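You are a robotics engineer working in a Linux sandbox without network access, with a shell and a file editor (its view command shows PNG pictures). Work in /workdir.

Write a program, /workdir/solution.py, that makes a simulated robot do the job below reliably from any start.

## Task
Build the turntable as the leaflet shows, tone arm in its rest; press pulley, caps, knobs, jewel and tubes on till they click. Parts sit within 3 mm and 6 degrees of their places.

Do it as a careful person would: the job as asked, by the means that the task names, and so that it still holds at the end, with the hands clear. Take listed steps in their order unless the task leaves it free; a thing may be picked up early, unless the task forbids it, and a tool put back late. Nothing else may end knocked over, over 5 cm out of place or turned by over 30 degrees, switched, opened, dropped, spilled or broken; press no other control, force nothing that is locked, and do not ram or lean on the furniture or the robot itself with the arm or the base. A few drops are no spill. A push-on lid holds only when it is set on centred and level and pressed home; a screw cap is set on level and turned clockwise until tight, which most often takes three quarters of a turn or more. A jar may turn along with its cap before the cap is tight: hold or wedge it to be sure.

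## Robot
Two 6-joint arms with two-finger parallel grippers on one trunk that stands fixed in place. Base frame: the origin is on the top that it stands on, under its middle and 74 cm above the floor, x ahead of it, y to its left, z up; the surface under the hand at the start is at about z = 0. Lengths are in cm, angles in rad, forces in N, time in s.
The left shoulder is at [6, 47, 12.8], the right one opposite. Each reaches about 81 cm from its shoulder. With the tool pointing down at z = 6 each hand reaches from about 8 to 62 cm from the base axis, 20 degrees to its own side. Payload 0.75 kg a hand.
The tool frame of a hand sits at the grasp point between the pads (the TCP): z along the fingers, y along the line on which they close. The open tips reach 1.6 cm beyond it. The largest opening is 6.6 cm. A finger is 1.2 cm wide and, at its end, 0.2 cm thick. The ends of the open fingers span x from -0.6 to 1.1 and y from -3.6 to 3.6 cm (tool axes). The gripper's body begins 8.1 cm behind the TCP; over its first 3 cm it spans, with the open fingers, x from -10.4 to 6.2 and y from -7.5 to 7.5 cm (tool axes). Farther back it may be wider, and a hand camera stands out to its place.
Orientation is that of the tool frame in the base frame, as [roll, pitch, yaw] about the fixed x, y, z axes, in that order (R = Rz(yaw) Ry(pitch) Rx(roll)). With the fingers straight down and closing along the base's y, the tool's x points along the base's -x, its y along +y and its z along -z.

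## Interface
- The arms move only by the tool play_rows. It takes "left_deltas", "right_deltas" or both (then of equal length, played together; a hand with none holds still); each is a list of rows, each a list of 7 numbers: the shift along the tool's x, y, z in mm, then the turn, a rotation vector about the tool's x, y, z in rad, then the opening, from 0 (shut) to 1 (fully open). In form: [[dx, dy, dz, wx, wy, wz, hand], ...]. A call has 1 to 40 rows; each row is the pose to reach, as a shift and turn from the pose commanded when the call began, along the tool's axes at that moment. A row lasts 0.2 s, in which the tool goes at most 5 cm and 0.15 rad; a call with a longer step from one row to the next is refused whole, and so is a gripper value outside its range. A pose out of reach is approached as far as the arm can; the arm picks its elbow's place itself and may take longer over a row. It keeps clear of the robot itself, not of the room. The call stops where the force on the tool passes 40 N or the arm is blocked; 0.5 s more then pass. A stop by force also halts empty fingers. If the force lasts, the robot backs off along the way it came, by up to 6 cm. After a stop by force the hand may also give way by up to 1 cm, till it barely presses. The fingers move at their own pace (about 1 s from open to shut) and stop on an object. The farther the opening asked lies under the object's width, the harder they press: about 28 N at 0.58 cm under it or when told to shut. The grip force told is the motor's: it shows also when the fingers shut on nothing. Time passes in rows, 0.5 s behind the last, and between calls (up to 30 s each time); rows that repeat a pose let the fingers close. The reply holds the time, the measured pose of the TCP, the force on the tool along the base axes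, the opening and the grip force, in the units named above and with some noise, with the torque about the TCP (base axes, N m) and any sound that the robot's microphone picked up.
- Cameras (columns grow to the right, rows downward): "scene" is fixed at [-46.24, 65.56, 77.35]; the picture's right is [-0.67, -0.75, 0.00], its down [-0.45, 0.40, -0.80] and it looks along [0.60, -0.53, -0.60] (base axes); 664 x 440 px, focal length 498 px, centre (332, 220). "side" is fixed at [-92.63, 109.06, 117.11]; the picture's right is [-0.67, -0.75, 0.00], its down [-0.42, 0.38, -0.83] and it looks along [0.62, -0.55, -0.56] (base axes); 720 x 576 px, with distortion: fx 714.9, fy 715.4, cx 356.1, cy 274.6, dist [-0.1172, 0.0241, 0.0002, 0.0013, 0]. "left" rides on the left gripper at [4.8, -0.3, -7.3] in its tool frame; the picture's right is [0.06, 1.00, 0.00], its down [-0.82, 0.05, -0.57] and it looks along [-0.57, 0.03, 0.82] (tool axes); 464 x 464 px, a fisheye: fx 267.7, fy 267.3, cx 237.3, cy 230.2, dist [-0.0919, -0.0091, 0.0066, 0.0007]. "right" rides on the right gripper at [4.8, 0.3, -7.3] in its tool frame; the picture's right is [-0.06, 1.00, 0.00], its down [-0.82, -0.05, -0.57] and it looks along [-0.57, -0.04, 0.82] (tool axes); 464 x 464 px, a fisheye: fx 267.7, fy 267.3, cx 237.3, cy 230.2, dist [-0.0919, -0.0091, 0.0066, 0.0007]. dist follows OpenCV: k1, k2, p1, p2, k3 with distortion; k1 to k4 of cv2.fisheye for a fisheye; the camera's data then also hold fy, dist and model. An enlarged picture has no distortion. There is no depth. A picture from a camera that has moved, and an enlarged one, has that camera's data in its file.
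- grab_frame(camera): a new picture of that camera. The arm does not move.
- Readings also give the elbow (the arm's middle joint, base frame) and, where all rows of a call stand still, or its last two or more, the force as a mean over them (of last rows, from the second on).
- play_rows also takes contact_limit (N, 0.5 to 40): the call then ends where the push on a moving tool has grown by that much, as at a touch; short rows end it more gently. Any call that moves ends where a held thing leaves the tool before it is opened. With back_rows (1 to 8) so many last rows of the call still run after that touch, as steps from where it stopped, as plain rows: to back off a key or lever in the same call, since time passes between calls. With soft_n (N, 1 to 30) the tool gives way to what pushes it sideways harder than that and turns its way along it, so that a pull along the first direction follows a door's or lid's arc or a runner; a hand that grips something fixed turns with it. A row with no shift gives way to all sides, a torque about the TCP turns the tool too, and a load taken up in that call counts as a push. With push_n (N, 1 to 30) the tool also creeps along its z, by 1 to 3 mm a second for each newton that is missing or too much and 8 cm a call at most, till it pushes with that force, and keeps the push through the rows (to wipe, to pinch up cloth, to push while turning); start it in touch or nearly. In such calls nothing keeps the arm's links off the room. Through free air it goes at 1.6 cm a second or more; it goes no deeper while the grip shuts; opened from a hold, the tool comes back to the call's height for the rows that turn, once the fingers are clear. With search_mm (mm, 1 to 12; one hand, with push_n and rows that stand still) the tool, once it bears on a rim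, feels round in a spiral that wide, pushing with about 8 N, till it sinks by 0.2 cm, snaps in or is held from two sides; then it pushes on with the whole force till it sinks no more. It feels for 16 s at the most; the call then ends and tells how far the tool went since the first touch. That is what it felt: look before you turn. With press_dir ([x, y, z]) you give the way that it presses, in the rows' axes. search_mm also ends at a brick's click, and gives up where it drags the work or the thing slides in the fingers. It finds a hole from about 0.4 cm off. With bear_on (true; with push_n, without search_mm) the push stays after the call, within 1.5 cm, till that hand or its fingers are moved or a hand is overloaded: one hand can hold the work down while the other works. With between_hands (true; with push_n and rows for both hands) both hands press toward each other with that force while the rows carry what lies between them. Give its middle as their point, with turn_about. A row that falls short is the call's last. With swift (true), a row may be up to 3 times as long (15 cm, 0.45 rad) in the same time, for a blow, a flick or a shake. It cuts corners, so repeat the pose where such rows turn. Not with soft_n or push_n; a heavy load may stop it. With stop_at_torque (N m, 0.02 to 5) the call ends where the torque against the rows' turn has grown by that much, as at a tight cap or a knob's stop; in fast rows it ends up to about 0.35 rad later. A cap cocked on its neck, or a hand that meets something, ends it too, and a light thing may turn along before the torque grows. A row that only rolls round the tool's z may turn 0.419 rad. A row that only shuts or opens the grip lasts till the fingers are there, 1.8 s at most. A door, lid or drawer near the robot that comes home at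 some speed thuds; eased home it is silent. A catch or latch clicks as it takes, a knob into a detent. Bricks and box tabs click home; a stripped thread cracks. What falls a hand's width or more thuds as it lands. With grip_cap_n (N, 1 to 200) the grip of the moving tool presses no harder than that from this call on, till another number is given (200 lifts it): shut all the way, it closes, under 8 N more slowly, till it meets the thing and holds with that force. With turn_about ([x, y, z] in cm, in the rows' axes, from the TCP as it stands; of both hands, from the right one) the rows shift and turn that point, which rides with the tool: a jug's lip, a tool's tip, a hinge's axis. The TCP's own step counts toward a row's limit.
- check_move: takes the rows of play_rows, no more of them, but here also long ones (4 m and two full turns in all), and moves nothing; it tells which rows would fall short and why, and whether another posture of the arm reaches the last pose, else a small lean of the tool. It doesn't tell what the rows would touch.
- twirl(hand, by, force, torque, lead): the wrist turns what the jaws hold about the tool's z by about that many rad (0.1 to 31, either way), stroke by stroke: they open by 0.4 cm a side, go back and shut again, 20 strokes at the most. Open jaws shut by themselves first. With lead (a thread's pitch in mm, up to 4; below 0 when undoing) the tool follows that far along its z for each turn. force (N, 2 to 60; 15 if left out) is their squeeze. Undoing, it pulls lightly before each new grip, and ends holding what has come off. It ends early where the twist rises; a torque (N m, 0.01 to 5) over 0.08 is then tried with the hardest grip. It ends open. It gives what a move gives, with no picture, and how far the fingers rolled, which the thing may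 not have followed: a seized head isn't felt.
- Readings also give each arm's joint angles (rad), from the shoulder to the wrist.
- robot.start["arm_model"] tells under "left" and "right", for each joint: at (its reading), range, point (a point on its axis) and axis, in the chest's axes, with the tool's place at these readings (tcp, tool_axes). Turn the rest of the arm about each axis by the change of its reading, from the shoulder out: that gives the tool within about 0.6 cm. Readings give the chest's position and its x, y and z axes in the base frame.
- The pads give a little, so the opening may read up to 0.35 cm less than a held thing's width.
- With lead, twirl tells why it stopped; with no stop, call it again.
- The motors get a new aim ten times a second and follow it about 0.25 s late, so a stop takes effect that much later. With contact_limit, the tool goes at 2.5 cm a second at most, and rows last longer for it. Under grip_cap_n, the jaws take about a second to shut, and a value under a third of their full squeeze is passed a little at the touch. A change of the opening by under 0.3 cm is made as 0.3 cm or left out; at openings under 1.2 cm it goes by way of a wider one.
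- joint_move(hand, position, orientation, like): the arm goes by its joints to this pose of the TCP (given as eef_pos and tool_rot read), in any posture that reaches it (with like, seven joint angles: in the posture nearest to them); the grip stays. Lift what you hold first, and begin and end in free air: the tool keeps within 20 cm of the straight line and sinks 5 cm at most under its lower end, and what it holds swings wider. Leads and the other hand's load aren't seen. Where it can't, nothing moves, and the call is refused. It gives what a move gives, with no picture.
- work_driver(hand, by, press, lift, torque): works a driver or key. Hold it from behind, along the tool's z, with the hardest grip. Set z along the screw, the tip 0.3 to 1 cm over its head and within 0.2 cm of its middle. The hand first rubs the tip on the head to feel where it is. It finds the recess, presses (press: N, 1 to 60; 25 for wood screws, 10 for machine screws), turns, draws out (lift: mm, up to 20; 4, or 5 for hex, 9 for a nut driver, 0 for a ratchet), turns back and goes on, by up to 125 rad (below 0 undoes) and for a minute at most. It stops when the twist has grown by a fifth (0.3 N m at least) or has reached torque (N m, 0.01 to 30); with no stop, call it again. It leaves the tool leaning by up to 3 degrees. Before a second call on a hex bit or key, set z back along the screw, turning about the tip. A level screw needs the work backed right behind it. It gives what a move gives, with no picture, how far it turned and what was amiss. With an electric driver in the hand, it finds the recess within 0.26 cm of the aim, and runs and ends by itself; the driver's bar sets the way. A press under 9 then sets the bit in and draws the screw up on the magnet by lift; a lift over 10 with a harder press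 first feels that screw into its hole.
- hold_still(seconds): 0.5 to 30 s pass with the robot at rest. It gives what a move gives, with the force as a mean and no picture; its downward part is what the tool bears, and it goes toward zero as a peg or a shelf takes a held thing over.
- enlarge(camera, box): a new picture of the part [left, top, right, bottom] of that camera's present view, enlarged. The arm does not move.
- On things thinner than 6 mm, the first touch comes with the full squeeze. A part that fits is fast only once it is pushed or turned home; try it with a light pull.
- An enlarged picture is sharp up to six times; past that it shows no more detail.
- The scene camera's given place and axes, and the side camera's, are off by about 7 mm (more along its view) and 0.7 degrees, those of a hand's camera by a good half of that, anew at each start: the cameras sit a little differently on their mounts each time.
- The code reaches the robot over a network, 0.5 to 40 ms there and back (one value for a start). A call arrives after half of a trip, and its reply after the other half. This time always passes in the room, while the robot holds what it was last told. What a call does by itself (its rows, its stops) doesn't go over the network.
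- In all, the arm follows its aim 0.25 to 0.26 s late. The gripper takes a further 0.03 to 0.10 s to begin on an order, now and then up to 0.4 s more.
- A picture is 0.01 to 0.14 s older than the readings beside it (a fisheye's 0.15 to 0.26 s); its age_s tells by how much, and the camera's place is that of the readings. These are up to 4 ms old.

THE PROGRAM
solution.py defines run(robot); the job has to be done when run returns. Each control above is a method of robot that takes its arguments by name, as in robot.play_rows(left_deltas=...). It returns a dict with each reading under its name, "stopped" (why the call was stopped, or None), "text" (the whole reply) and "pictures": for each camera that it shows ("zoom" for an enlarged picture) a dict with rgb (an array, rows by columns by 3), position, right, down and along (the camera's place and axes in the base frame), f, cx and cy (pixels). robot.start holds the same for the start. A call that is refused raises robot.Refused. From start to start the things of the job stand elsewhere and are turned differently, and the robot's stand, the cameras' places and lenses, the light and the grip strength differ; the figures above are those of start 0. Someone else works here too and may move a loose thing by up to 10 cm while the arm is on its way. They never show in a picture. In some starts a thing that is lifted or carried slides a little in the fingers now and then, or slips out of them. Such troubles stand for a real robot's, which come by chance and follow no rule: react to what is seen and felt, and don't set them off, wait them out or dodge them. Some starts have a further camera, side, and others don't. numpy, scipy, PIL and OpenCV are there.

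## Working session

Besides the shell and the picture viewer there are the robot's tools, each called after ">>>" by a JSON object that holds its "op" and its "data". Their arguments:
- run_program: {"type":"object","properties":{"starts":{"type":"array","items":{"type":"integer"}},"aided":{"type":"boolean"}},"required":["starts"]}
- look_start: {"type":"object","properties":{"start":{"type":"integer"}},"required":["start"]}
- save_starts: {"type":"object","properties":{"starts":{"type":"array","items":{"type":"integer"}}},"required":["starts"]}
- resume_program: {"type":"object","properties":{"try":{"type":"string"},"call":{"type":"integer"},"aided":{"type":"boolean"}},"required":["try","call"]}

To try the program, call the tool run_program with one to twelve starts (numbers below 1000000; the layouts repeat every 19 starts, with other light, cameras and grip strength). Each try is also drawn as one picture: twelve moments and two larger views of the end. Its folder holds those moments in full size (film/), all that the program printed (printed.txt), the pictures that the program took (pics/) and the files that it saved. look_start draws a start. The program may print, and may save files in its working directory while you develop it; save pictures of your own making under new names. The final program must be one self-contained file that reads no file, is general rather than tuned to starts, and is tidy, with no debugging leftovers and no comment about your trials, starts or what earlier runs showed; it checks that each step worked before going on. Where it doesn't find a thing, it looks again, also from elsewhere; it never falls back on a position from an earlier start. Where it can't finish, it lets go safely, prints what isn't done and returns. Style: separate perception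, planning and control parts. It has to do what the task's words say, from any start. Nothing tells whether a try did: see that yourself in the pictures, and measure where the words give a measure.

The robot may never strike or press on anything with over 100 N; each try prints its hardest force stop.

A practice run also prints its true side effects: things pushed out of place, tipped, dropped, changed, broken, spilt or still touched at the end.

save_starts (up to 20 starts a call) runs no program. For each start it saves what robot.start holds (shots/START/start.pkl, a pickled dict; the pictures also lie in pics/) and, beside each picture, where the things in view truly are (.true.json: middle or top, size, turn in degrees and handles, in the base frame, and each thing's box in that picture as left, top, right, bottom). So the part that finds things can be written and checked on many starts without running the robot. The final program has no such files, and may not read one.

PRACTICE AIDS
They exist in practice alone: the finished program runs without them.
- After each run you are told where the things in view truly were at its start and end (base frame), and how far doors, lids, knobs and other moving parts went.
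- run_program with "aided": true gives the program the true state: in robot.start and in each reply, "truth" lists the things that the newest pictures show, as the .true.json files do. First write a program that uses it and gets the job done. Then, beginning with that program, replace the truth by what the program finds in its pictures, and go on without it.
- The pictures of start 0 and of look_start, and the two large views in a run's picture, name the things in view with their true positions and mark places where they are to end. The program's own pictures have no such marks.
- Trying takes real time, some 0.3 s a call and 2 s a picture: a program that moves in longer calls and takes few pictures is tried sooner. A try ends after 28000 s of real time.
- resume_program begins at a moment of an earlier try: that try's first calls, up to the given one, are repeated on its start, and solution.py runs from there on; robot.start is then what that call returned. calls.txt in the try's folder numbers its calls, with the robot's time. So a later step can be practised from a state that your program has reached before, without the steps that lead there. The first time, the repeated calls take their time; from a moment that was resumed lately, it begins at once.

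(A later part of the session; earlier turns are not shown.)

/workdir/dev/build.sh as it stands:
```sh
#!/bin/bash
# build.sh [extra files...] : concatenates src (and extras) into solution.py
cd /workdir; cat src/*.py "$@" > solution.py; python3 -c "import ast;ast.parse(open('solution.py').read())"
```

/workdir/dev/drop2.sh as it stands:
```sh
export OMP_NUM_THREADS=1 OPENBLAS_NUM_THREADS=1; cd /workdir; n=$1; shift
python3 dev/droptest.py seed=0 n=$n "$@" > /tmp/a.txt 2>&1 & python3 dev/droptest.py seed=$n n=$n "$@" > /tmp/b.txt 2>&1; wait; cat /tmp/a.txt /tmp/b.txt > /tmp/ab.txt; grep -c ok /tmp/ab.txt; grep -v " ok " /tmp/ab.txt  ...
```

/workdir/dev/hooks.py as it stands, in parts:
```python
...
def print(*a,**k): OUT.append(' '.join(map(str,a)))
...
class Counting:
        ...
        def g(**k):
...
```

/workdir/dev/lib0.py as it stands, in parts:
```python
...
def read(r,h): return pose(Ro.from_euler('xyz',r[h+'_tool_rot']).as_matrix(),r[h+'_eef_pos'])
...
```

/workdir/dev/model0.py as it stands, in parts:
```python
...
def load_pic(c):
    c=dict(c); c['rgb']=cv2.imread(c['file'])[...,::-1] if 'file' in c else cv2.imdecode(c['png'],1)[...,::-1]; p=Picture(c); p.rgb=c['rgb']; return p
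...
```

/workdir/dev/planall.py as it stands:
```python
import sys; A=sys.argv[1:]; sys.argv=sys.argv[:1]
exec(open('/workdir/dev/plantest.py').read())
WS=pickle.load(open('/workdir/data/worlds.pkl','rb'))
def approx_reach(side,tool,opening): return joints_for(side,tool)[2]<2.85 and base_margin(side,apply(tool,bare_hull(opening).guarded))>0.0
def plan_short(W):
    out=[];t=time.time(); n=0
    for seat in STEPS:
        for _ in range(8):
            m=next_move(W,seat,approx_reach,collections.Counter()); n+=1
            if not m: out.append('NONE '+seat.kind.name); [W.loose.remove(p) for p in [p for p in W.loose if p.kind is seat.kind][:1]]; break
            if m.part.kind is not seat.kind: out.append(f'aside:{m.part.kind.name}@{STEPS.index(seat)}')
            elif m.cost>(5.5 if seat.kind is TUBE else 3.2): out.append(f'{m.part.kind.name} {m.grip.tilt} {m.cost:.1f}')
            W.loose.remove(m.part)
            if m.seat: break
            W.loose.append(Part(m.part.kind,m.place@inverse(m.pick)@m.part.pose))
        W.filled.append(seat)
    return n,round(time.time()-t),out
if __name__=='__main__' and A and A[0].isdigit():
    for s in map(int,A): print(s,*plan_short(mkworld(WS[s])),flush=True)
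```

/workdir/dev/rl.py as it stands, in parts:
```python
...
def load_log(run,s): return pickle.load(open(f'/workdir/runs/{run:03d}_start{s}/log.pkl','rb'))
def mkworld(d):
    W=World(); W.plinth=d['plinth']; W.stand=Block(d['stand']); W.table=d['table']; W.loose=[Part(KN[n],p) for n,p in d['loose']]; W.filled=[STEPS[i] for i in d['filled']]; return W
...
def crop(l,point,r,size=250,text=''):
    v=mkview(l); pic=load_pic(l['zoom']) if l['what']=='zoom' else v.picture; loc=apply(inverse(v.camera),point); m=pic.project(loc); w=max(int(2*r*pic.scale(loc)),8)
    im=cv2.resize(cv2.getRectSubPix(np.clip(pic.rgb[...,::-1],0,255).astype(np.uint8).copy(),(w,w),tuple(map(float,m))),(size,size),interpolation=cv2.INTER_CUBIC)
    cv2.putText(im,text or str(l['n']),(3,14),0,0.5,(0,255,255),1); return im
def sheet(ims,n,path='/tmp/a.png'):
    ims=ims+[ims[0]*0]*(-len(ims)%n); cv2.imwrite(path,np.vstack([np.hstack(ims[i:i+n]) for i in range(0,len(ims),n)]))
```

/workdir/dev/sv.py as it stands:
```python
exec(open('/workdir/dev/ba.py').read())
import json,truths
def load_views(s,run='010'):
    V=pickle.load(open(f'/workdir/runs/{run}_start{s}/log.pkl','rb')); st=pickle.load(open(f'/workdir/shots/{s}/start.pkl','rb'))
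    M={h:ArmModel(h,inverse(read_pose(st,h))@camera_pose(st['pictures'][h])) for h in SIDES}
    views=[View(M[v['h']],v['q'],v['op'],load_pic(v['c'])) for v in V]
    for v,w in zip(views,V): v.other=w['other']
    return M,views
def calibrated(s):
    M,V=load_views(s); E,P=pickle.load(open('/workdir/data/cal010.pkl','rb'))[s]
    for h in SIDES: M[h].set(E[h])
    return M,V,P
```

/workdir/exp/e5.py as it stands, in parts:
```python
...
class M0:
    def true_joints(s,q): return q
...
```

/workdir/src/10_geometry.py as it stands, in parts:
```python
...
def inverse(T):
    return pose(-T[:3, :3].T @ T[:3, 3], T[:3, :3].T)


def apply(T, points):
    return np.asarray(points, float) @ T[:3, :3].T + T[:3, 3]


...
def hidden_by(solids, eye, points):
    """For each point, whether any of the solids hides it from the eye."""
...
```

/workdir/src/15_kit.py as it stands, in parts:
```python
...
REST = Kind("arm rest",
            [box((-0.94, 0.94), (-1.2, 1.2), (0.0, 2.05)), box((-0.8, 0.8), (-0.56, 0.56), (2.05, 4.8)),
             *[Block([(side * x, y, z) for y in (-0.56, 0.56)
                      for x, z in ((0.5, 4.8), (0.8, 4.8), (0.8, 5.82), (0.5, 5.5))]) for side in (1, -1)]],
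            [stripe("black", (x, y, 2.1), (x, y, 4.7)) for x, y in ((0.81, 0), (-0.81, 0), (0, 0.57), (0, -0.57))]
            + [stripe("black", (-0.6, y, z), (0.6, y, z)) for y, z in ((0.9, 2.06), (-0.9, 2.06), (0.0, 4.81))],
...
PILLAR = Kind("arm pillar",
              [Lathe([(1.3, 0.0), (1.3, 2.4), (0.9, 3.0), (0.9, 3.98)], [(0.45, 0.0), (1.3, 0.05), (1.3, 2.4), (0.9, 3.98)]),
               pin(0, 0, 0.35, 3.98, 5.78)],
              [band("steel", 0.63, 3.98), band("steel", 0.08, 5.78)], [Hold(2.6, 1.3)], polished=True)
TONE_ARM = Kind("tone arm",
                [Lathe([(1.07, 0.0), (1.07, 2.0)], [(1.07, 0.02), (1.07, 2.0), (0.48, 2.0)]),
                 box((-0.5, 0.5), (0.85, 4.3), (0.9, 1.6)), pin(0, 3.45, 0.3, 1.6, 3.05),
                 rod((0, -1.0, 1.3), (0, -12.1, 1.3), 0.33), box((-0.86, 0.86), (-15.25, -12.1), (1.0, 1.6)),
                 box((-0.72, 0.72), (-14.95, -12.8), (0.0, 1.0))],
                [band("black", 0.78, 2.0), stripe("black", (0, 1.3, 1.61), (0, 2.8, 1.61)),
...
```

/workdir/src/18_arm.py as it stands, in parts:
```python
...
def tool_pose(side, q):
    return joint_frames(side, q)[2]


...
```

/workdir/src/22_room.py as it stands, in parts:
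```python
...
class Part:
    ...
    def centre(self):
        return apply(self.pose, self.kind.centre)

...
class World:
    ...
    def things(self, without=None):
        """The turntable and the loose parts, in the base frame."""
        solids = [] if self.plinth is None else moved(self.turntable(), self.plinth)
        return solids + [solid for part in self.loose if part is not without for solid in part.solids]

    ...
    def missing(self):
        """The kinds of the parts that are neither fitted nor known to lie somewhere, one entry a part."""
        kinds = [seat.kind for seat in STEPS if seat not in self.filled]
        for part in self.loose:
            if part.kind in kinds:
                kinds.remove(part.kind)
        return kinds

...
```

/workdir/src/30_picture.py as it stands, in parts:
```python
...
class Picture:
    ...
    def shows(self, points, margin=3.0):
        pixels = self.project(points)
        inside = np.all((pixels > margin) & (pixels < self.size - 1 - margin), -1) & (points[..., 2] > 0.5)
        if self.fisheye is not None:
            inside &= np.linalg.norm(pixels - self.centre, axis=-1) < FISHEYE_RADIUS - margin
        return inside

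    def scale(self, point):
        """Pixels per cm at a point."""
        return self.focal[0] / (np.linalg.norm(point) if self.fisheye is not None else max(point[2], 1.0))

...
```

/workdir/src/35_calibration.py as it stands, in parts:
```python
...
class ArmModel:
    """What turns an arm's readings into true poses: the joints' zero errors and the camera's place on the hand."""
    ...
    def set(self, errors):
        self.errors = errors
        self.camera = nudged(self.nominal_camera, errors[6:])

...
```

```bash
cd /workdir && cat src/55_moves.py; cat > /tmp/t.py <<'E'
import sys; sys.argv=['x']
exec(open('/workdir/dev/planall.py').read())
W=mkworld(WS[16]); print(W.missing() and [k.name for k in W.missing()],[(p.kind.name,p.centre.round(1)) for p in W.loose if p.kind in(REST,PILLAR,TONE_ARM)], W.plinth.round(2))
E
python3 /tmp/t.py
```

```text
# =============================================================================
# Planning: how to hold a part, and by which moves to bring it to its seat
# =============================================================================

CLEARANCE = 1.1     # by which the fingers are opened wider than a part
DOUBT = 0.7         # by which a part seen from afar may lie nearer to the plinth
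SLIGHT_TILTS = (0, 12, -12, 20, -20, 30, -30, 40, -40)
STEEP_TILTS = tuple(sign * tilt for tilt in (35, 45, 50, 58, 75, 90, 105, 125, 135, 145, 165, 180) for sign in (1, -1))
SHUT = Hold(0.0, 0.0)


@dataclass(frozen=True)
class Grip:
    """A way of holding a part: the arm, the place on the part, and the hand's tilt from its axis (degrees)."""
    side: str
    hold: Hold
    tilt: int

    @property
    def opening(self):
        return min(self.hold.width + CLEARANCE, FULL_OPENING)

    def tool(self, kind):
        """The tool's pose in the part's frame."""
        hold, tilt = self.hold, math.radians(self.tilt)
        overhang = 0.3 * abs(math.cos(tilt)) + 0.5 * abs(math.sin(tilt))
        height = max(hold.height + 0.3, min(hold.height, 0.2) + overhang)
        if abs(self.tilt) > 110:
            height = min(height, kind.height - 0.2 - overhang)
        tool = hand_down(UP * height, math.radians(hold.spin), tilt) @ pose(-PINCH)
        return tool if hold.frame is None else hold.frame @ tool


@dataclass(frozen=True)
class Poke(Grip):
    """The shut fingertips poised over a part's top, with their lower corner near its axis."""
    POISE = 0.7
    opening = 0.0

    def tool(self, kind):
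        tip = np.array([TIP_X + np.clip(0.055 * self.tilt, -0.45, 0.45), 0.0, TIP_Z])
        return hand_down(UP * (kind.height + self.POISE), 0.0, math.radians(self.tilt)) @ pose(-tip)


@dataclass(order=True)
class Stance:
    """The tool's pose for a grip on a part that rests somewhere, and how awkward that is."""
    cost: float
    tool: np.ndarray = field(compare=False)
    gap: float = field(default=None, compare=False)      # measured only when needed; a small one adds to the cost
    confirmed: bool = field(default=False, compare=False)


class Station:
    """A pose in which a part rests, to be taken from or brought to. `rise` is the straight way above it."""

    def __init__(self, part, rise, obstacles):
        self.kind, self.pose, self.rise, self.obstacles = part.kind, part.pose, rise, obstacles
        self._stances = {}

    def stances(self, grip):
        """The stances for a grip that have not been ruled out, the cheapest first."""
        if grip not in self._stances:
            self._stances[grip] = sorted(self.find_stances(grip))
        return self._stances[grip]

    def least_cost(self, grip):
        return min((stance.cost for stance in self.stances(grip)), default=math.inf)

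    def stance(self, grip):
        """The best stance for this grip that has room, or None."""
        stances = self.stances(grip)
        while stances and stances[0].gap is None:
            first = stances.pop(0)
            first.gap = self.clearance(grip, first.tool)
            if first.gap > 0.2:
                first.cost += 1.5 * (1.0 - first.gap) ** 3
                bisect.insort(stances, first)
        return stances[0] if stances else None

    def confirm(self, grip, in_reach):
        """Strikes off the best stances for a grip till the robot allows one. Returns whether the first stands."""
        first = self.stance(grip)
        while (stance := self.stance(grip)) and not stance.confirmed:
            stance.confirmed = in_reach(grip.side, stance.tool, grip.opening)
            if not stance.confirmed:
                self.stances(grip).pop(0)
        return first is not None and first.confirmed

    def find_stances(self, grip):
        count, held = self.kind.turns or 24, grip.tool(self.kind)
        for turn in np.arange(count) * 2 * math.pi / count:
            tool = self.pose @ pose(rotation=rot_z(turn)) @ held
            slope = abs(tool[2, 1]) / grip.hold.slope
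            if slope < 1.0 and tool[2, 2] < -0.5 and within_limits(q := joints_for(grip.side, tool)):
                above = joints_for(grip.side, shifted(tool, UP * self.rise))
                if within_limits(above) and np.abs(q - above).max() < 1.0:
                    yield Stance(posture_cost(q) + 2 * math.acos(min(1.0, -tool[2, 2])) ** 2 + 0.8 * slope ** 2, tool)

    def clearance(self, grip, tool):
        """The least gap about the hand on its way down to this pose, up to 1 cm."""
        gap, hull = 1.0, bare_hull(grip.opening)
        for height in (0.0, 1.5, 3.5, 6.0, 9.0):
            if gap > 0.2:
                q = joints_for(grip.side, raised(grip.side, tool, tool[2, 3] + height))
                gap = self.obstacles[grip.side].gap(q, hull, gap)
        return gap


def posture_cost(q):
    """Small for joints that are well within their limits, an elbow that is bent and a hand that is not rolled far."""
    margin = np.minimum(q - JOINT_LOW, JOINT_HIGH - q)
    return float(3 * (np.maximum(0.3 - margin, 0) ** 2).sum() + 6 * max(0.98 - q[2], 0.0) ** 2 + 0.02 * q[5] ** 2)


@dataclass
class Move:
    """One pick and place. `seat` is None if the part is only put down to be taken anew."""
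    part: Part
    grip: Grip
    pick: np.ndarray      # the tool's poses
    place: np.ndarray
    seat: Seat
    cost: float           # of this move and those that must follow


Link = collections.namedtuple("Link", "cost grip start end")


class Planner:
    """Finds the cheapest chain of moves that brings a part to its seat, by way of free places if need be.

    `in_reach` tells whether the robot allows a tool pose; `failures` counts the vain attempts with each grip.
    """

    MOVE_COST = 1.0

    def __init__(self, world, part, in_reach, failures):
        self.world, self.part, self.kind = world, part, part.kind
        self.in_reach, self.failures = in_reach, failures
        self.obstacles = {side: Obstacles(side, world, part) for side in SIDES}
        self.start = Station(part, 1.5, self.obstacles)
        self.levels = (0.0, DECK_HEIGHT)
        self.upright = part.pose[2, 2] > 0.7
        self.grips = [Grip(side, hold, tilt) for hold in self.kind.holds for tilt in self.tilts(hold) for side in SIDES]

    def tilts(self, hold):
        """The tilts of the hand that are worth trying with a hold."""
        if hold.endwise:
            return (-20, -30, -40, -50) if is_lying(self.part.pose) else ()
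        if hold.slope > 0.5:
            return () if self.upright else (0, 20, -20)
        return SLIGHT_TILTS + (() if self.upright else STEEP_TILTS)

    def easiest(self, grips, surcharge):
        """The grip with the cheapest stance at the part that the robot allows, and its cost; or None and infinity."""
        def cost(grip):
            return self.start.least_cost(grip) + surcharge(grip)

        while (hope := cost(grip := min(grips, key=cost))) < math.inf:
            if self.start.stance(grip) and cost(grip) == hope and self.start.confirm(grip, self.in_reach):
                return grip, hope
        return None, math.inf

    def cost_to_take(self):
        return self.easiest(self.grips, lambda grip: grip.hold.risk)[1]

    def best_poke(self):
        """The best way to press the part down from above, and the tool's pose poised for it; or None."""
        pokes = [Poke(side, SHUT, tilt) for tilt in SLIGHT_TILTS + (4, -4, 8, -8) for side in SIDES]
        poke = self.easiest(pokes, lambda poke: 0.25 * self.failures[poke])[0]
        return poke and (poke, self.start.stance(poke).tool)

    def move_aside(self, now, seat):
        """A move that can be made in the world `now`, and leaves the part where it can be taken in this one."""
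        self.start = Station(self.part, 1.5, {side: Obstacles(side, now, self.part) for side in SIDES})
        self.levels = (0.0,)
        return self.first_move(seat, direct=False)

    def first_move(self, seat, direct=True):
        goal = Station(Part(self.kind, self.world.plinth @ seat.pose), seat.mouth - seat.height + 1.0, self.obstacles)
        while chain := self.cheapest_chain(self.start, goal, direct):
            if all(station.confirm(link.grip, self.in_reach) for link in chain for station in (link.start, link.end)):
                _, grip, start, end = chain[0]
                return Move(self.part, grip, start.stance(grip).tool, end.stance(grip).tool,
                            seat if end is goal else None, sum(link.cost for link in chain))
        return None

    def cheapest_chain(self, start, goal, direct):
        best, least, visited = None, 30.0, set()
        queue = [(0.0, start, [])]
        while queue:
            queue.sort(key=lambda entry: entry[0])
            spent, here, chain = queue.pop(0)
            if (direct or chain) and (last := self.link(here, goal, least - spent, fitting=True)):
                best, least = chain + [last], spent + last.cost
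            if least - spent > 2 * self.MOVE_COST + (0.0 if self.upright else 2.0):
                for stop in self.free_stations:
                    if stop not in visited and (step := self.link(here, stop, least - spent - self.MOVE_COST)):
                        visited.add(stop)
                        queue.append((spent + step.cost, stop, chain + [step]))
        return best

    def link(self, start, end, limit, fitting=False):
        """The cheapest single move between two stations that costs less than `limit`, or None."""
        best, hopes = None, []
        for grip in self.grips:
            cost = self.MOVE_COST + grip.hold.risk + 0.3 * self.failures[grip]
            if fitting and self.kind is TUBE and grip.tilt < 0:     # the camera would see the glass end on
                cost += 0.6
            if not (fitting and grip.hold.frame is not None) and cost + start.least_cost(grip) < limit:
                hopes.append((cost + start.least_cost(grip) + end.least_cost(grip), cost, grip))
        for hope, cost, grip in sorted(hopes, key=lambda entry: entry[0]):
            if hope < limit and start.stance(grip) and end.stance(grip):
                cost += start.stance(grip).cost + end.stance(grip).cost
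                if cost < limit:
                    limit, best = cost, Link(cost, grip, start, end)
        return best

    def free_stations(self):
        """Free places for the part, in each useful posture."""
        headings = [rot_z(k * math.pi / 3) for k in range(6)]
        rotations = headings if self.kind.turns else [UPRIGHT]
        if not self.upright:
            rotations = rotations + [heading @ rest for rest in filter(is_lying, self.kind.rests) for heading in headings]
        return [Station(Part(self.kind, at), 1.5, self.obstacles)
                for at in free_poses(self.world, self.part, rotations, self.levels)]


def free_poses(world, part, rotations, levels):
    """For each rotation a few roomy poses of the part: handy for the one arm, for the other, or for both."""
    solids = world.things(part)[1:] + world.furniture() + BASE_PLATES
    grids = np.array([level_grid(((4.0, 60.0), (-56.0, 56.0)), 1.0, level) for level in levels])
    beyond_deck = world.beyond_deck(grids)
    room = np.where(grids[..., 2] > 1.0, 0.5 - beyond_deck, beyond_deck - 0.5)
    for solid, height in itertools.product(solids, (-0.1, 0.5, 2.0, 4.0)):
        room = np.minimum(room, solid.distance(grids + UP * height))
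    away = np.array([np.linalg.norm((grids - SHOULDER[side])[..., :2], axis=-1) for side in SIDES])
    cramped = np.maximum(18.0 - np.linalg.norm(grids[..., :2], axis=-1), 0.0)
    for rotation in rotations:
        footprint = np.zeros((25, 25), np.uint8)
        footprint[tuple(np.round((part.kind.points - part.kind.centre) @ rotation[:2].T).astype(int).T + 12)] = 1
        spare = np.array([cv2.erode(layer, footprint, borderValue=0.0) for layer in room])
        for awkward in (np.abs(away - 38).max(0), *np.abs(away - 38)):
            cost = np.where(spare > 1.8, 0.25 * np.maximum(awkward, 8) + 0.5 * cramped - np.minimum(spare, 6.0), np.inf)
            for _ in range(3):
                if np.isfinite(cost.min()):
                    place = grids[np.unravel_index(np.argmin(cost), cost.shape)]
                    cost[np.linalg.norm(grids - place, axis=-1) < 7] = np.inf
                    yield resting(part.kind, rotation, place)


def next_move(world, seat, in_reach, failures):
    """The next move towards filling a seat, or None. Parts that lie on the turntable, would be hemmed in later,
    or hem in the part that is due, are moved aside first."""
    def planner(part, at=world):
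        return Planner(at, part, in_reach, failures)

    def first_aside(parts):
        for part in parts:
            later, its_seat = world.when_due(part.kind, False)
            if part.kind is not seat.kind and (move := planner(part, later).move_aside(world, its_seat)):
                return move
        return None

    def best_move(parts):
        moves = filter(None, (planner(part).first_move(seat) for part in parts if part.kind is seat.kind))
        return min(moves, key=lambda move: move.cost, default=None)

    for part in world.loose:
        if part.level == 0.0 and not part.can_wait:
            later = world.when_due(part.kind, True)[0]
            later.plinth = shifted(world.plinth, DOUBT * world.outward(part.centre))
            cost = planner(part, later).cost_to_take()
            part.can_wait = cost < 0.85 or cost < planner(part).cost_to_take() + 0.5
    urgent = [part for part in world.loose if not part.can_wait]
    beside = (part for part in world.loose for due in world.loose
              if due.kind is seat.kind and math.dist(part.centre, due.centre) < part.kind.extent + 7.0)
    return first_aside(urgent) or best_move(urgent) or best_move(world.loose) or first_aside(beside)


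class Approach:
    """The straight way down of a held part to the pose `at`, turned as little as can be from how it is held now."""

    def __init__(self, at, load, tool):
        now, turns = (tool @ load.pose)[:3, :3], load.kind.turns
        options = [at[:3, :3] @ rot_z(2 * math.pi * k / turns) for k in range(turns)]
        options = options or [turn_between(now[:, 2], at[:3, 2]) @ now]
        self.home = pose(at[:3, 3], max(options, key=lambda rotation: np.trace(rotation @ now.T)))
        self.held = load.pose

    def tool(self, height):
        """The tool's pose with the part so high above its home."""
        return shifted(self.home, UP * height) @ inverse(self.held)

    def foot(self, tool):
        return (tool @ self.held)[:3, 3]

    def height(self, tool):
        return self.foot(tool)[2] - self.home[2, 3]


['arm rest'] [('tone arm', array([ 31.8, -24.1,   1.5])), ('arm pillar', array([  4.9, -11.9,   2.9]))] [[ 0.99 -0.17  0.   29.48]
 [ 0.17  0.99  0.   -5.81]
 [ 0.    0.    1.    4.6 ]
 [ 0.    0.    0.    1.  ]]
```

```bash
cd /workdir && time bash dev/drop2.sh 64 | cut -c1-200; echo "DEV['seed']=1" > /tmp/seed.py; dev/build.sh dev/hooks.py /tmp/seed.py dev/drops.py
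```

```text
126
12 NONE arm_rest 0 L 12 [31.  3.  6.] r50 deck-9.4 take inf 1s
37 NONE idler_cap 0 L 3 [56. -9.  1.] r63 deck14.2 take inf 1s
real	1m23.008s
user	2m24.040s
sys	0m0.369s
```

>>> {"op": "run_program", "data": {"starts": [2,6,13,17], "aided": true}}

```text
start 2: the program ran to its end; ended at 2479 s after 1103 calls; force stops 0; side effects: none; picture: runs/036_start2/film.png
truly, at the start (base frame, cm): turntable plinth middle [31.1, -3.8, 5.5], turned -91.0 degrees; motor middle [16.2, 38.2, 2.3], turned 115.0 degrees; idler wheel middle [30.5, 29.4, 0.5], turned 177.0 degrees; thrust bearing middle [17.0, 27.1, 0.6], turned 73.0 degrees; drive drum middle [29.9, 49.8, 1.3], turned -73.0 degrees; platter middle [44.4, 30.3, 1.9], turned -6.0 degrees; counterweight middle [13.4, -3.9, 0.7], turned -110.0 degrees; arm rest middle [33.7, -53.2, 2.9], turned -1.0 degrees; arm pillar middle [19.6, -28.1, 2.9], turned 175.0 degrees; capacitor middle [22.5, -34.9, 1.9], turned -19.0 degrees; tone arm middle [34.2, -24.4, 1.6], turned -91.0 degrees; motor pulley middle [31.7, -38.0, 0.7], turned -148.0 degrees; idler cap middle [36.3, -44.9, 0.6], turned -105.0 degrees; spindle cap middle [37.7, -40.7, 0.7], turned 90.0 degrees; lamp jewel middle [30.2, -46.5, 0.7], turned -111.0 degrees; plain knob middle [38.2, -31.0, 0.9], turned 41.0 degrees
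truly, at the end (base frame, cm): turntable plinth middle [31.0, -3.7, 5.5], turned -91.0 degrees; motor middle [31.8, 9.1, 4.5], turned 97.0 degrees; idler wheel middle [33.7, 7.4, 6.5], turned 146.0 degrees; thrust bearing middle [31.6, 3.3, 5.2], turned -146.0 degrees; drive drum middle [39.9, 28.8, 1.3], turned -112.0 degrees; platter middle [38.2, 12.8, 5.3], turned -31.0 degrees; counterweight middle [13.4, -3.9, 0.7], turned -110.0 degrees; arm rest middle [33.7, -53.2, 2.9], turned -1.0 degrees; arm pillar middle [19.6, -28.1, 2.9], turned 175.0 degrees; capacitor middle [39.9, -5.1, 6.5], turned 14.0 degrees; tone arm middle [12.3, 23.2, 1.0], turned 150.0 degrees; motor pulley middle [31.8, 9.1, 6.5], turned 42.0 degrees; idler cap middle [33.7, 7.3, 7.5], turned -41.0 degrees; spindle cap middle [37.7, -40.7, 0.7], turned 90.0 degrees; lamp jewel middle [22.0, -5.4, 5.5], turned -27.0 degrees; plain knob middle [23.0, 11.3, 5.7], turned 82.0 degrees
Not done: drive drum, knob, tube, platter, spindle cap, arm rest, arm pillar, tone arm, counterweight

start 6: the program ran to its end; ended at 3319 s after 1524 calls; force stops 0; side effects: none; picture: runs/036_start6/film.png
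truly, at the start (base frame, cm): turntable plinth middle [27.7, 1.6, 5.5], turned -90.0 degrees; motor middle [43.7, 4.3, 2.3], turned -121.0 degrees; idler wheel middle [45.0, 21.0, 0.5], turned -161.0 degrees; thrust bearing middle [12.7, 17.6, 0.6], turned 155.0 degrees; drive drum middle [20.2, 45.6, 1.3], turned 72.0 degrees; platter middle [51.9, 36.8, 1.9], turned -78.0 degrees; counterweight middle [22.3, -29.3, 0.7], turned 117.0 degrees; arm rest middle [23.3, -55.6, 2.9], turned -122.0 degrees; arm pillar middle [35.4, -59.1, 2.9], turned 58.0 degrees; capacitor middle [46.6, -31.2, 1.9], turned 40.0 degrees; tone arm middle [22.4, -19.5, 1.6], turned -92.0 degrees; motor pulley middle [24.8, -34.2, 0.7], turned 94.0 degrees; spindle cap middle [27.1, -25.7, 0.7], turned -121.0 degrees; lamp jewel middle [23.1, -49.6, 0.7], turned 137.0 degrees; plain knob middle [34.7, -27.3, 0.9], turned -105.0 degrees; plain knob middle [22.5, -38.0, 0.9], turned 14.0 degrees
truly, at the end (base frame, cm): turntable plinth middle [27.7, 1.5, 5.5], turned -90.0 degrees; motor middle [28.1, 14.3, 4.5], turned -26.0 degrees; idler wheel middle [30.1, 12.6, 6.5], turned 163.0 degrees; thrust bearing middle [28.2, 8.5, 5.2], turned -141.0 degrees; drive drum middle [28.2, 8.5, 7.0], turned -2.0 degrees; platter middle [28.1, 8.5, 8.1], turned -124.0 degrees; counterweight middle [36.5, -4.7, 11.0], turned 93.0 degrees; arm rest middle [24.2, -4.7, 7.5], turned -90.0 degrees; arm pillar middle [33.2, -4.7, 7.5], turned -138.0 degrees; capacitor middle [36.5, 0.4, 6.5], turned -92.0 degrees; tone arm middle [27.7, -4.7, 10.1], turned -90.0 degrees; motor pulley middle [28.1, 14.3, 6.5], turned 143.0 degrees; spindle cap middle [28.2, 8.5, 10.8], turned 77.0 degrees; lamp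 jewel middle [18.7, -0.4, 5.5], turned 62.0 degrees; plain knob middle [24.0, -12.3, 5.7], turned -98.0 degrees; plain knob middle [19.6, -12.3, 5.7], turned 106.0 degrees
Not done: tube (on, but not heard to click), tube, tube (on, but not heard to click)

start 13: the program ran to its end; ended at 3320 s after 1572 calls; force stops 0; side effects: none; picture: runs/036_start13/film.png
truly, at the start (base frame, cm): turntable plinth middle [22.1, 5.3, 5.5], turned 101.0 degrees; motor middle [1.6, 20.6, 2.3], turned -151.0 degrees; idler wheel middle [19.0, 32.9, 0.5], turned 161.0 degrees; thrust bearing middle [42.2, 51.7, 0.6], turned 45.0 degrees; drive drum middle [26.5, 53.3, 1.3], turned 121.0 degrees; platter middle [39.2, 36.3, 1.9], turned 98.0 degrees; counterweight middle [40.2, -2.1, 0.7], turned -44.0 degrees; arm rest middle [34.5, -33.8, 2.9], turned -158.0 degrees; arm pillar middle [27.1, -51.3, 2.9], turned 133.0 degrees; capacitor middle [26.9, -36.6, 1.9], turned -137.0 degrees; tone arm middle [47.3, -20.7, 1.6], turned -173.0 degrees; motor pulley middle [22.8, -21.7, 0.7], turned 13.0 degrees; idler cap middle [34.3, -23.5, 0.6], turned 129.0 degrees; spindle cap middle [9.8, -19.8, 0.7], turned 113.0 degrees; lamp jewel middle [19.6, -40.9, 0.7], turned -128.0 degrees; plain knob middle [27.0, -20.0, 0.9], turned -118.0 degrees
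truly, at the end (base frame, cm): turntable plinth middle [22.1, 5.3, 5.5], turned 101.0 degrees; motor middle [24.1, -7.4, 4.5], turned -37.0 degrees; idler wheel middle [25.4, 21.2, 5.1], turned 146.0 degrees; thrust bearing middle [23.0, -1.7, 5.2], turned -34.0 degrees; drive drum middle [23.0, -1.7, 7.1], turned -27.0 degrees; platter middle [29.8, 2.1, 8.1], turned 52.0 degrees; counterweight middle [40.2, -2.1, 0.7], turned -44.0 degrees; arm rest middle [34.4, -33.8, 2.9], turned -158.0 degrees; arm pillar middle [27.1, -51.3, 2.9], turned 133.0 degrees; capacitor middle [13.3, 4.8, 6.5], turned 82.0 degrees; tone arm middle [47.3, -20.7, 1.6], turned -173.0 degrees; motor pulley middle [24.1, -7.4, 6.5], turned 93.0 degrees; idler cap middle [21.9, -6.1, 7.5], turned 37.0 degrees; spindle cap middle [9.8, -19.8, 0.7], turned 113.0 degrees; lamp jewel middle [19.9, -13.4, 0.8], turned -14.0 degrees; plain knob middle [30.0, -25.8, 1.1], turned 91.0 degrees
Not done: idler wheel, lamp jewel, knob, platter, spindle cap, arm rest, arm pillar, tone arm, counterweight

start 17: the program ran to its end; ended at 1883 s after 935 calls; force stops 0; side effects: none; picture: runs/036_start17/film.png
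truly, at the start (base frame, cm): turntable plinth middle [31.7, 7.5, 5.5], turned -95.0 degrees; motor middle [12.1, 22.2, 2.3], turned -43.0 degrees; idler wheel middle [40.3, 56.9, 0.5], turned 82.0 degrees; thrust bearing middle [14.1, 62.2, 0.6], turned -171.0 degrees; drive drum middle [22.2, 36.2, 1.3], turned 59.0 degrees; platter middle [38.6, 39.2, 1.9], turned -86.0 degrees; counterweight middle [19.4, -40.3, 0.7], turned 48.0 degrees; arm rest middle [36.9, -33.2, 2.9], turned -143.0 degrees; arm pillar middle [14.9, -34.2, 2.9], turned 102.0 degrees; capacitor middle [58.4, -22.9, 1.9], turned -48.0 degrees; tone arm middle [36.8, -17.2, 1.6], turned -96.0 degrees; motor pulley middle [24.6, -41.6, 0.7], turned 45.0 degrees; idler cap middle [11.6, -7.3, 0.6], turned -166.0 degrees; spindle cap middle [51.7, -16.7, 0.7], turned 45.0 degrees; lamp jewel middle [44.0, -32.6, 0.7], turned -40.0 degrees; plain knob middle [50.6, -39.3, 0.9], turned 111.0 degrees
truly, at the end (base frame, cm): turntable plinth middle [31.6, 7.4, 5.5], turned -96.0 degrees; motor middle [33.4, 20.1, 4.5], turned -34.0 degrees; idler wheel middle [35.1, 18.3, 6.5], turned 157.0 degrees; thrust bearing middle [32.8, 14.4, 5.2], turned -104.0 degrees; drive drum middle [32.8, 14.4, 7.0], turned 9.0 degrees; platter middle [32.8, 14.4, 8.1], turned -137.0 degrees; counterweight middle [39.8, 0.5, 11.0], turned -158.0 degrees; arm rest middle [27.5, 1.6, 7.5], turned -96.0 degrees; arm pillar middle [36.5, 0.7, 7.5], turned -21.0 degrees; capacitor middle [40.3, 5.4, 6.5], turned -161.0 degrees; tone arm middle [31.0, 1.2, 10.1], turned -95.0 degrees; motor pulley middle [33.4, 20.1, 6.5], turned 106.0 degrees; idler cap middle [35.2, 18.3, 7.5], turned -177.0 degrees; spindle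 cap middle [32.8, 14.3, 10.8], turned -76.0 degrees; lamp jewel middle [22.5, 6.5, 5.5], turned -118.0 degrees; plain knob middle [22.1, -5.5, 5.7], turned -108.0 degrees
Not done: tube
```

```bash
cd /workdir && python3 dev/dr.py 36
```

```text
== 036_start13
0 motor @69: l12up DROP[14,-2,19] S10 r0up[9,3,2]
1 motor pulley @109: r0up DROP[24,-12,13] S12 r0up[24,-17,1]
2 idler wheel @158: l0up DROP[25,15,21] S198x DEFEAT dev call cap
3 thrust bearing @381: l0up DROP[43,52,16] S9 l0up[42,52,1]
4 drive drum @421: l0up DROP[27,53,16] S9 l-12up[25,55,1]
5 idler cap @461: r0up DROP[23,-6,15] S11 r-135DOWN>[23,-17,1] l-58ly[30,0,5]
6 lamp jewel @513: r-12up DROP[33,-23,16] S164x DEFEAT dev call cap
7 knob @736: r0up DROP[32,-10,11] S10 r-12up[44,-45,1]
8 knob @776: r0up> DROP[29,-38,12] S14 r-90ly>[25,-40,1] r45ly[30,0,6]
9 knob @870: r-50ly> DROP[40,-26,11] S10 r-105ly>[37,-30,1] r50ly[29,-26,1] !s not go onto its seat r45ly[29,-26,1] !s not go onto its seat r50ly[29,-26,1] DEFEAT dev call cap
10 capacitor @1100: r0up DROP[30,-29,19] S13 r-40ly[29,-38,1]
11 tube @1142: l50ly DROP[30,5,15] S18 l90ly>[33,2,6] r45ly[29,2,6]
12 tube @1203: r45ly DROP[15,18,14] S79 l-50ly[14,14,6]
13 tube @1308: r58ly DROP[20,-27,15] S11 r58ly[19,-30,1]
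14 platter @1347: l0up DROP[22,-2,18] S213 DEFEAT dev call cap Stopped: dev call cap.
== 036_start17
0 motor @72: tuber50ly> DROP[11,-16,16] S10 l0up[12,22,2]
1 motor pulley @115: r0up> DROP[23,-8,13] S10 l20up[23,-14,1]
2 idler wheel @165: l0up DROP[44,41,12] S9 l12up[45,50,1]
3 thrust bearing @200: l0up DROP[36,20,17] S9 l-20up[38,25,1]
4 drive drum @236: l0up DROP[26,32,19] S9 l-12up[24,36,1]
5 idler cap @271: l0up DROP[12,-8,15] S12 l12up[15,-8,1]
6 lamp jewel @312: r0up DROP[25,5,11] S18 l0up[30,1,5]
7 knob @358: r0up> DROP[33,-14,12] S42 r12up>[20,-18,1] l0up[13,12,1]
8 knob @443: r0up DROP[48,-28,12] S9 r58ly[40,-28,1]
9 knob @481: r-135DOWN> DROP[52,-35,12] S9 r-125DOWN>[61,-40,1] l-50ly[17,-19,1]
10 capacitor @533: r20up DROP[57,-18,19] S12 r-105ly>[57,-19,1] r50ly[27,-25,1]
11 tube @584: r50ly DROP[26,-46,12] S9 r45ly[24,-47,1]
12 tube @621: r58ly DROP[7,-15,19] S10 r58ly[7,-13,1]
13 tube @665: r-58ly DROP[49,3,20] S10 DEFEAT the tube cannot be reached
14 platter @685: l0up DROP[40,39,15] S9 l-12up[38,39,2]
15 spindle cap @721: r0up> DROP[29,-2,16] S19 l0up[32,-3,5]
16 arm rest @772: r0up DROP[39,-25,18] S9 r0up[38,-33,3]
17 arm pillar @809: r-12up DROP[27,-13,13] S10 r12up[22,-18,3]
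18 tone arm @848: r12up DROP[42,-18,13] S10 r-12up[37,-17,2]
19 counterweight @896: r-12up DROP[20,-39,15] S6 r-20up[20,-40,1]
== 036_start2
0 motor @64: tone armr0up> DROP[34,-20,11] S12 tone armr0ly>[32,-22,1] l0up[16,38,2]
1 motor pulley @118: r0up> DROP[35,-34,11] S9 r-20up[32,-38,1]
2 idler wheel @152: l0up DROP[34,23,13] S9 l12up[31,29,0]
3 thrust bearing @191: l0up DROP[27,11,19] S10 l12up[25,22,1]
4 drive drum @231: l0up DROP[41,29,20] S143x DEFEAT dev call cap
5 idler cap @453: r20up DROP[47,-22,16] S9 r20up[46,-28,1]
6 lamp jewel @506: r0up DROP[33,-44,11] S10 r-12up[31,-47,1]
7 knob @540: r20up DROP[35,-2,17] S21 r12up[39,-9,6]
8 knob @613: r0up DROP[17,-18,11] S10 l-135DOWN>[19,-11,1] r12up[43,-39,1]
10 capacitor @666: r0up DROP[31,-27,16] S9 r50ly[28,-33,1]
11 tube @700: r50ly DROP[52,-43,11] S11 r58ly[52,-46,1]
12 tube @740: r90ly> DROP[48,-13,11] S18 l-58ly>[52,7,1] r0up[26,0,7] S21 r0up[26,0,7] r0up[27,1,7] !it is not in its place S9 r-90ly>[29,-27,1] l50ly[31,-4,6]
14 platter @881: l0up DROP[36,6,19] S149 DEFEAT dev call cap Stopped: dev call cap.
== 036_start6
0 motor @66: l12up DROP[38,7,17] S10 l-12up[46,5,2]
1 motor pulley @106: r0up> DROP[28,-30,12] S10 r12up>[25,-34,1] l0up[22,8,5]
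2 idler wheel @163: l0up DROP[42,18,13] S9 l12up[45,21,1]
3 thrust bearing @196: l0up DROP[13,17,12] S10 l-12up[13,17,1]
4 drive drum @234: l0up DROP[22,46,12] S6 l-12up[21,46,1]
5 idler cap @271: r30up DROP[50,-43,13] S10 r90ly>[44,-44,1] l45ly[25,1,5]
6 lamp jewel @323: r0up DROP[31,-13,13] S10 r-135DOWN>[35,-18,1] l-50ly[25,1,5] S24 l-50ly[25,1,6]
7 knob @412: r0up> DROP[24,-37,11] S10 r30up[48,-10,1] S10 r30up[46,-18,1]
8 knob @476: r0up DROP[30,-17,11] S11 r12up[33,-23,1]
9 knob @528: r0up DROP[25,-28,12] S9 r-12up[23,-34,1]
10 capacitor @563: r12up DROP[47,-22,13] S13 r50ly[48,-35,1]
11 tube @600: r50ly DROP[31,-18,10] S204x r-58ly[40,-54,1] DEFEAT dev call cap
12 tube @830: r-90ly> DROP[29,-48,12] DEFEAT dev call cap
13 tube @1053: r-90ly> DROP[36,-40,15] S198 r58ly[31,-47,1] DEFEAT dev call cap
14 platter @1283: l0up DROP[53,37,15] S9 l-12up[52,37,2]
15 spindle cap @1318: r20up DROP[30,-20,18] S11 r-20up[28,-26,1]
16 arm rest @1358: r0up DROP[24,-56,14] S9 r0up[23,-56,3]
17 arm pillar @1393: r0up DROP[41,-53,16] S9 r45ly[41,-58,1]
18 tone arm @1429: r12up> DROP[20,-18,15] S19 r0ly>[22,-20,1] r0up[36,-43,2]
19 counterweight @1485: r0up DROP[31,-17,20] S9 r12up[26,-20,1]
```

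```bash
cd /workdir && cat > dev/sec.sh <<'E'
# sec.sh run start step [width] [lines]: the dev log of one step
awk -v s=$3 '/^[0-9]+ .* call [0-9]+$/{p=($1==s)} p' /workdir/runs/$(printf %03d $1)_start$2/dev.txt | cut -c1-${4:-150} | head -${5:-40}
E
chmod +x dev/sec.sh; dev/sec.sh 36 13 2; dev/sec.sh 36 13 6; dev/sec.sh 36 13 9 130 36
```

```text
2 idler wheel call 158
 move  left 0 0 up seat [18.49, 32.89, 0.52] cost 1.27 cpu 0
 hover 0.77 [18.73, 33.04, 0.46]
  DROP row 10 of 24 [25.0, 15.0, 21.0]
   ! 166 insert  thud
idler wheel: the left hand does not hold the part; trying again
  hint idler wheel t0 [24.5, 20.4, 5.1] TRUE25 e0.33 c0.39 g0.63=0.39 call 177
  verdict 1 idler wheel t0 [24.3, 20.4, 5.5] TRUE25 0.39 0.1 call 181
  verdict 2 idler wheel t0 [24.3, 20.6, 5.0] TRUE25 0.31 0.06 call 185
  verdict 3 idler wheel t0 [24.3, 20.6, 5.0] TRUE25 0.3 0.06 call 189
 search search_deck ['idler wheel'] -> ['idler wheel'] calls 31
  hint idler wheel t0 [24.6, 20.1, 5.0] TRUE25 e0.32 c0.46 g0.82=0.43 call 239
  verdict 1 idler wheel t0 [24.6, 20.3, 5.1] TRUE25 0.34 0.08 call 243
  verdict 2 idler wheel t0 [24.3, 20.8, 5.0] TRUE25 0.32 0.04 call 247
  verdict 3 idler wheel t0 [24.3, 20.8, 5.0] TRUE25 0.3 0.04 call 251
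 search search_deck ['idler wheel'] -> ['idler wheel'] calls 35
  hint tube t90 [6.5, -9.2, 1.1]  e0.29 c0.59 g0.91=0.45 call 332
  hint idler wheel t0 [24.3, 20.5, 5.0] TRUE25 e0.39 c0.48 g0.47=0.43 call 340
  verdict 1 idler wheel t0 [24.3, 20.3, 5.5] TRUE25 0.39 0.09 call 344
  verdict 2 idler wheel t0 [24.3, 20.6, 5.1] TRUE25 0.32 0.07 call 348
  verdict 3 idler wheel t0 [24.3, 20.6, 5.1] TRUE25 0.31 0.07 call 352
 search search_deck ['idler wheel'] -> ['idler wheel'] calls 34
 search find_again ['idler wheel'] -> ['idler wheel'] calls 198
  DEFEAT dev call cap
6 lamp jewel call 513
 move  right 0 -12 up seat [19.34, -40.82, 0.68] cost 2.1 cpu 1
 hover 0.67 [19.04, -40.91, 0.67]
  DROP row 14 of 39 [33.0, -23.0, 16.0]
   ! 522 insert  thud
lamp jewel: the right hand does not hold the part; trying again
 search search_deck ['idler wheel', 'lamp jewel'] -> ['idler wheel', 'lamp jewel'] calls 20
 search search_deck ['idler wheel', 'lamp jewel'] -> ['idler wheel', 'lamp jewel'] calls 24
 search search_deck ['idler wheel', 'lamp jewel'] -> ['idler wheel', 'lamp jewel'] calls 23
 search find_again ['idler wheel', 'lamp jewel'] -> ['idler wheel', 'lamp jewel'] calls 164
  hint lamp jewel t90 [25.1, -1.6, 5.4]  e0.59 c0.16 g0.80=0.43 call 697
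  verdict 1 lamp jewel t90 [25.1, -1.2, 5.4]  0.47 0.2 call 704
  verdict 2 lamp jewel t90 [25.1, -1.2, 5.4]  0.24 0.06 call 708
 search search_deck ['idler wheel', 'lamp jewel'] -> ['idler wheel', 'lamp jewel'] calls 23
  DEFEAT dev call cap
9 knob call 870
 move  right 180 -50 ly relay [36.86, -33.45, 1.18] cost 6.14 cpu 2
 hover 0.61 [36.81, -33.46, 1.16]
  DROP row 7 of 32 [40.0, -26.0, 11.0]
knob: the right hand does not hold the part; trying again
  hint knob t90 [36.8, -30.1, 1.2] TRUE87 e0.48 c0.66 g0.79=0.58 call 884
  verdict 1 knob t90 [36.7, -30.2, 1.2] TRUE87 0.54 0.04 call 888
  verdict 2 knob t90 [36.8, -30.1, 1.1] TRUE87 0.52 0.07 call 891
 search find_again ['idler wheel', 'lamp jewel', 'knob'] -> ['idler wheel', 'lamp jewel'] calls 10
 move  right 0 -105 ly relay [36.79, -30.1, 1.15] cost 4.91 cpu 7
 hover 0.59 [36.68, -30.11, 1.15]
 held 0.43 [0.0, -0.01, -0.0] [0.0, -0.0, -0.0]
 move  right 0 50 ly seat [28.95, -26.01, 1.16] cost 3.61 cpu 0
 hover 0.59 [29.04, -25.98, 1.16]
 held 0.36 [-0.0, -0.02, 0.0] [-0.0, -2.0, 0.0]
 down [-0.05, 0.01, 1.26] [0.99, 0.7, 0.69, 0.68, 0.69] [0.07, -0.04]
 held 0.42 [-0.06, -0.0, -0.01] [-0.0, 0.0, 0.0]
 down [0.04, -0.0, 1.23] [0.71, 0.73, 0.72] [0.07, -0.06]
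 held 0.42 [0.0, -0.01, -0.0] [-0.0, -0.0, 0.0]
 down [-0.08, 0.04, 1.32] [0.9, 0.74, 0.74] [0.1, -0.08]
 held 0.42 [0.0, -0.01, -0.01] [0.0, -0.0, -0.0]
 down [-0.01, 0.04, 1.25] [0.91, 0.77, 0.68] [0.03, -0.14]
 held 0.4 [-0.04, 0.01, -0.05] [0.0, -2.0, -0.0]
 down [0.02, 0.03, 1.44] [0.81, 0.73, 0.72] [0.19, -0.08]
 held 0.38 [-0.01, -0.01, -0.02] [-0.0, -0.0, 0.0]
 down [0.15, -0.04, 1.29] [0.91, 0.84] [0.13, 0.03]
 held 0.45 [0.43, 0.0, 0.12] [0.0, 12.0, -0.0]
 down [0.01, 0.06, 1.73] [0.66, 0.64, 0.64] [-0.22, -0.04]
knob: it does not go onto its seat; trying again
 held 0.24 [-0.12, 0.0, 0.06] [-0.0, 10.0, 0.0]
 move  right 0 45 ly seat [29.37, -25.93, 1.16] cost 3.72 cpu 0
 hover 0.63 [29.1, -26.29, 1.14]
 held 0.41 [0.03, 0.01, 0.02] [0.0, 0.0, -0.0]
 down [0.1, 0.26, 1.84] [1.1, 0.79, 0.78, 0.77, 0.77] [0.06, -0.06]
 held 0.45 [-0.02, 0.0, 0.0] [-0.0, 0.0, 0.0]
 down [-0.04, -0.02, 1.17] [0.79, 0.72, 0.72] [-0.01, -0.12]
```

```bash
cd /workdir && dev/sec.sh 36 6 11 170 70 | grep -v "^ down"
```

```text
11 tube call 600
 move  right 0 50 ly seat [31.75, -40.6, 1.08] cost 3.58 cpu 3
 hover 0.63 [31.74, -40.72, 1.09]
  DROP row 15 of 27 [31.0, -18.0, 10.0]
tube: the right hand does not hold the part; trying again
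  hint tube t0 [30.1, -17.2, 2.7]  e0.36 c0.61 g0.27=0.40 call 611
  verdict 1 tube t0 [30.1, -17.5, 2.7]  0.39 0.05 call 614
  verdict 2 tube t90 [31.6, -17.1, 1.1]  0.31 0.02 call 618
  verdict 3 tube t90 [31.6, -17.1, 1.1]  0.31 0.04 call 622
  hint tube t0 [19.6, -12.2, 7.2]  e0.93 c0.24 g0.69=0.58 call 632
  verdict 1 tube t0 [19.6, -12.4, 7.2]  0.3 0.04 call 635
  verdict 2 tube t0 [19.6, -12.4, 7.2]  0.31 0.09 call 639
  verdict 3 tube t0 [19.6, -12.4, 7.2]  0.32 0.08 call 643
 search search_deck ['tube'] -> ['tube'] calls 31
  hint thrust bearing t0 [30.2, -17.0, 0.6]  e0.43 c0.38 g0.24=0.37 call 656
  hint spindle cap t0 [30.3, -16.8, 0.7]  e0.32 c0.57 g0.29=0.37 call 659
  hint tube t0 [30.2, -17.0, 2.7]  e0.70 c0.56 g0.21=0.52 call 670
  verdict 1 tube t0 [30.0, -17.4, 2.7]  0.4 0.07 call 673
  verdict 2 tube t90 [30.0, -18.5, 1.1]  0.36 0.02 call 677
  verdict 3 tube t90 [29.6, -16.9, 1.1]  0.32 0.0 call 681
  hint spindle cap t0 [30.3, -16.8, 0.7]  e0.33 c0.62 g0.25=0.38 call 692
 search search_deck ['tube'] -> ['tube'] calls 24
  hint thrust bearing t0 [30.3, -17.0, 0.6]  e0.33 c0.53 g0.35=0.39 call 739
  hint counterweight t0 [30.3, -17.1, 0.7]  e0.34 c0.51 g0.39=0.39 call 747
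  hint thrust bearing t0 [30.2, -17.0, 0.6]  e0.36 c0.56 g0.25=0.38 call 755
  hint tube t90 [30.0, -17.7, 1.1]  e0.25 c0.60 g0.48=0.37 call 773
  verdict 1 tube t90 [31.5, -18.3, 1.1]  0.38 0.01 call 777
  verdict 2 tube t90 [30.4, -18.3, 1.1]  0.37 0.02 call 781
  verdict 3 tube t90 [30.4, -18.3, 1.1]  0.33 0.0 call 785
  hint tube t0 [19.6, -12.2, 7.2]  e0.94 c0.22 g0.69=0.57 call 797
  verdict 1 tube t0 [19.6, -12.5, 7.2]  0.28 0.03 call 800
 search search_deck ['tube'] -> ['tube'] calls 27
 search find_again ['tube'] -> ['tube'] calls 204
 move  right 0 -58 ly seat [40.32, -54.39, 1.06] cost 4.47 cpu 61
 hover 0.58 [40.29, -54.3, 1.11]
 held 0.43 [0.03, -0.03, -0.01] [0.0, 0.0, 0.0]
 press 1,0,3 (0,4,17)  5,10,11 (2,-12,1) snap 0,0,0 (2,-12,2)  CLICK
  DEFEAT dev call cap
```

```bash
cd /workdir && cat > dev/at.py <<'E'
# at.py run start:first:last:x,y,z:r[:count] ... : crops of the pictures that show a point, one row each
import sys; A=sys.argv[1:]; sys.argv=sys.argv[:1]
exec(open('/workdir/dev/rl.py').read())
ims=[]; Ls={}; N=6
for a in A[1:]:
    s,n0,n1,p,r,*c=a.split(':'); s=int(s); p=np.array(eval(p),float); c=int(c[0]) if c else N
    if s not in Ls: Ls={s:load_log(int(A[0]),s)}
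    good=[]
    for l in Ls[s]:
        if int(n0)<=l['n']<=int(n1) and l['what'] in('look','zoom'):
            d=l['view']; m=ArmModel(d['h'],d['nominal']); m.set(l['errors']); cam=tool_pose(d['h'],m.true_joints(d['q']))@m.camera
            pic=load_pic(l['zoom'] if l['what']=='zoom' else d['c']); loc=apply(inverse(cam),p)
            if pic.shows(loc,10) and not hidden_by(mkworld(l['world']).things()[:1],cam[:3,3],p[None])[0]: good.append((min(pic.scale(loc),50+1e-3*pic.scale(loc)),l))
    good=sorted(sorted(good,key=lambda g:-g[0])[:c],key=lambda g:g[1]['n'])
    ims+=[crop(l,p,float(r),230,f"{s}:{l['n']} {l['what']}") for _,l in good]
sheet(ims,N)
E
python3 dev/at.py 36 6:609:690:30,-17,2:5 13:522:690:19.9,-13.4,0.8:4 13:166:260:24.5,20.4,5.3:4 13:880:900:36.8,-30.1,1.2:2.5
```

```text
(no output)
```

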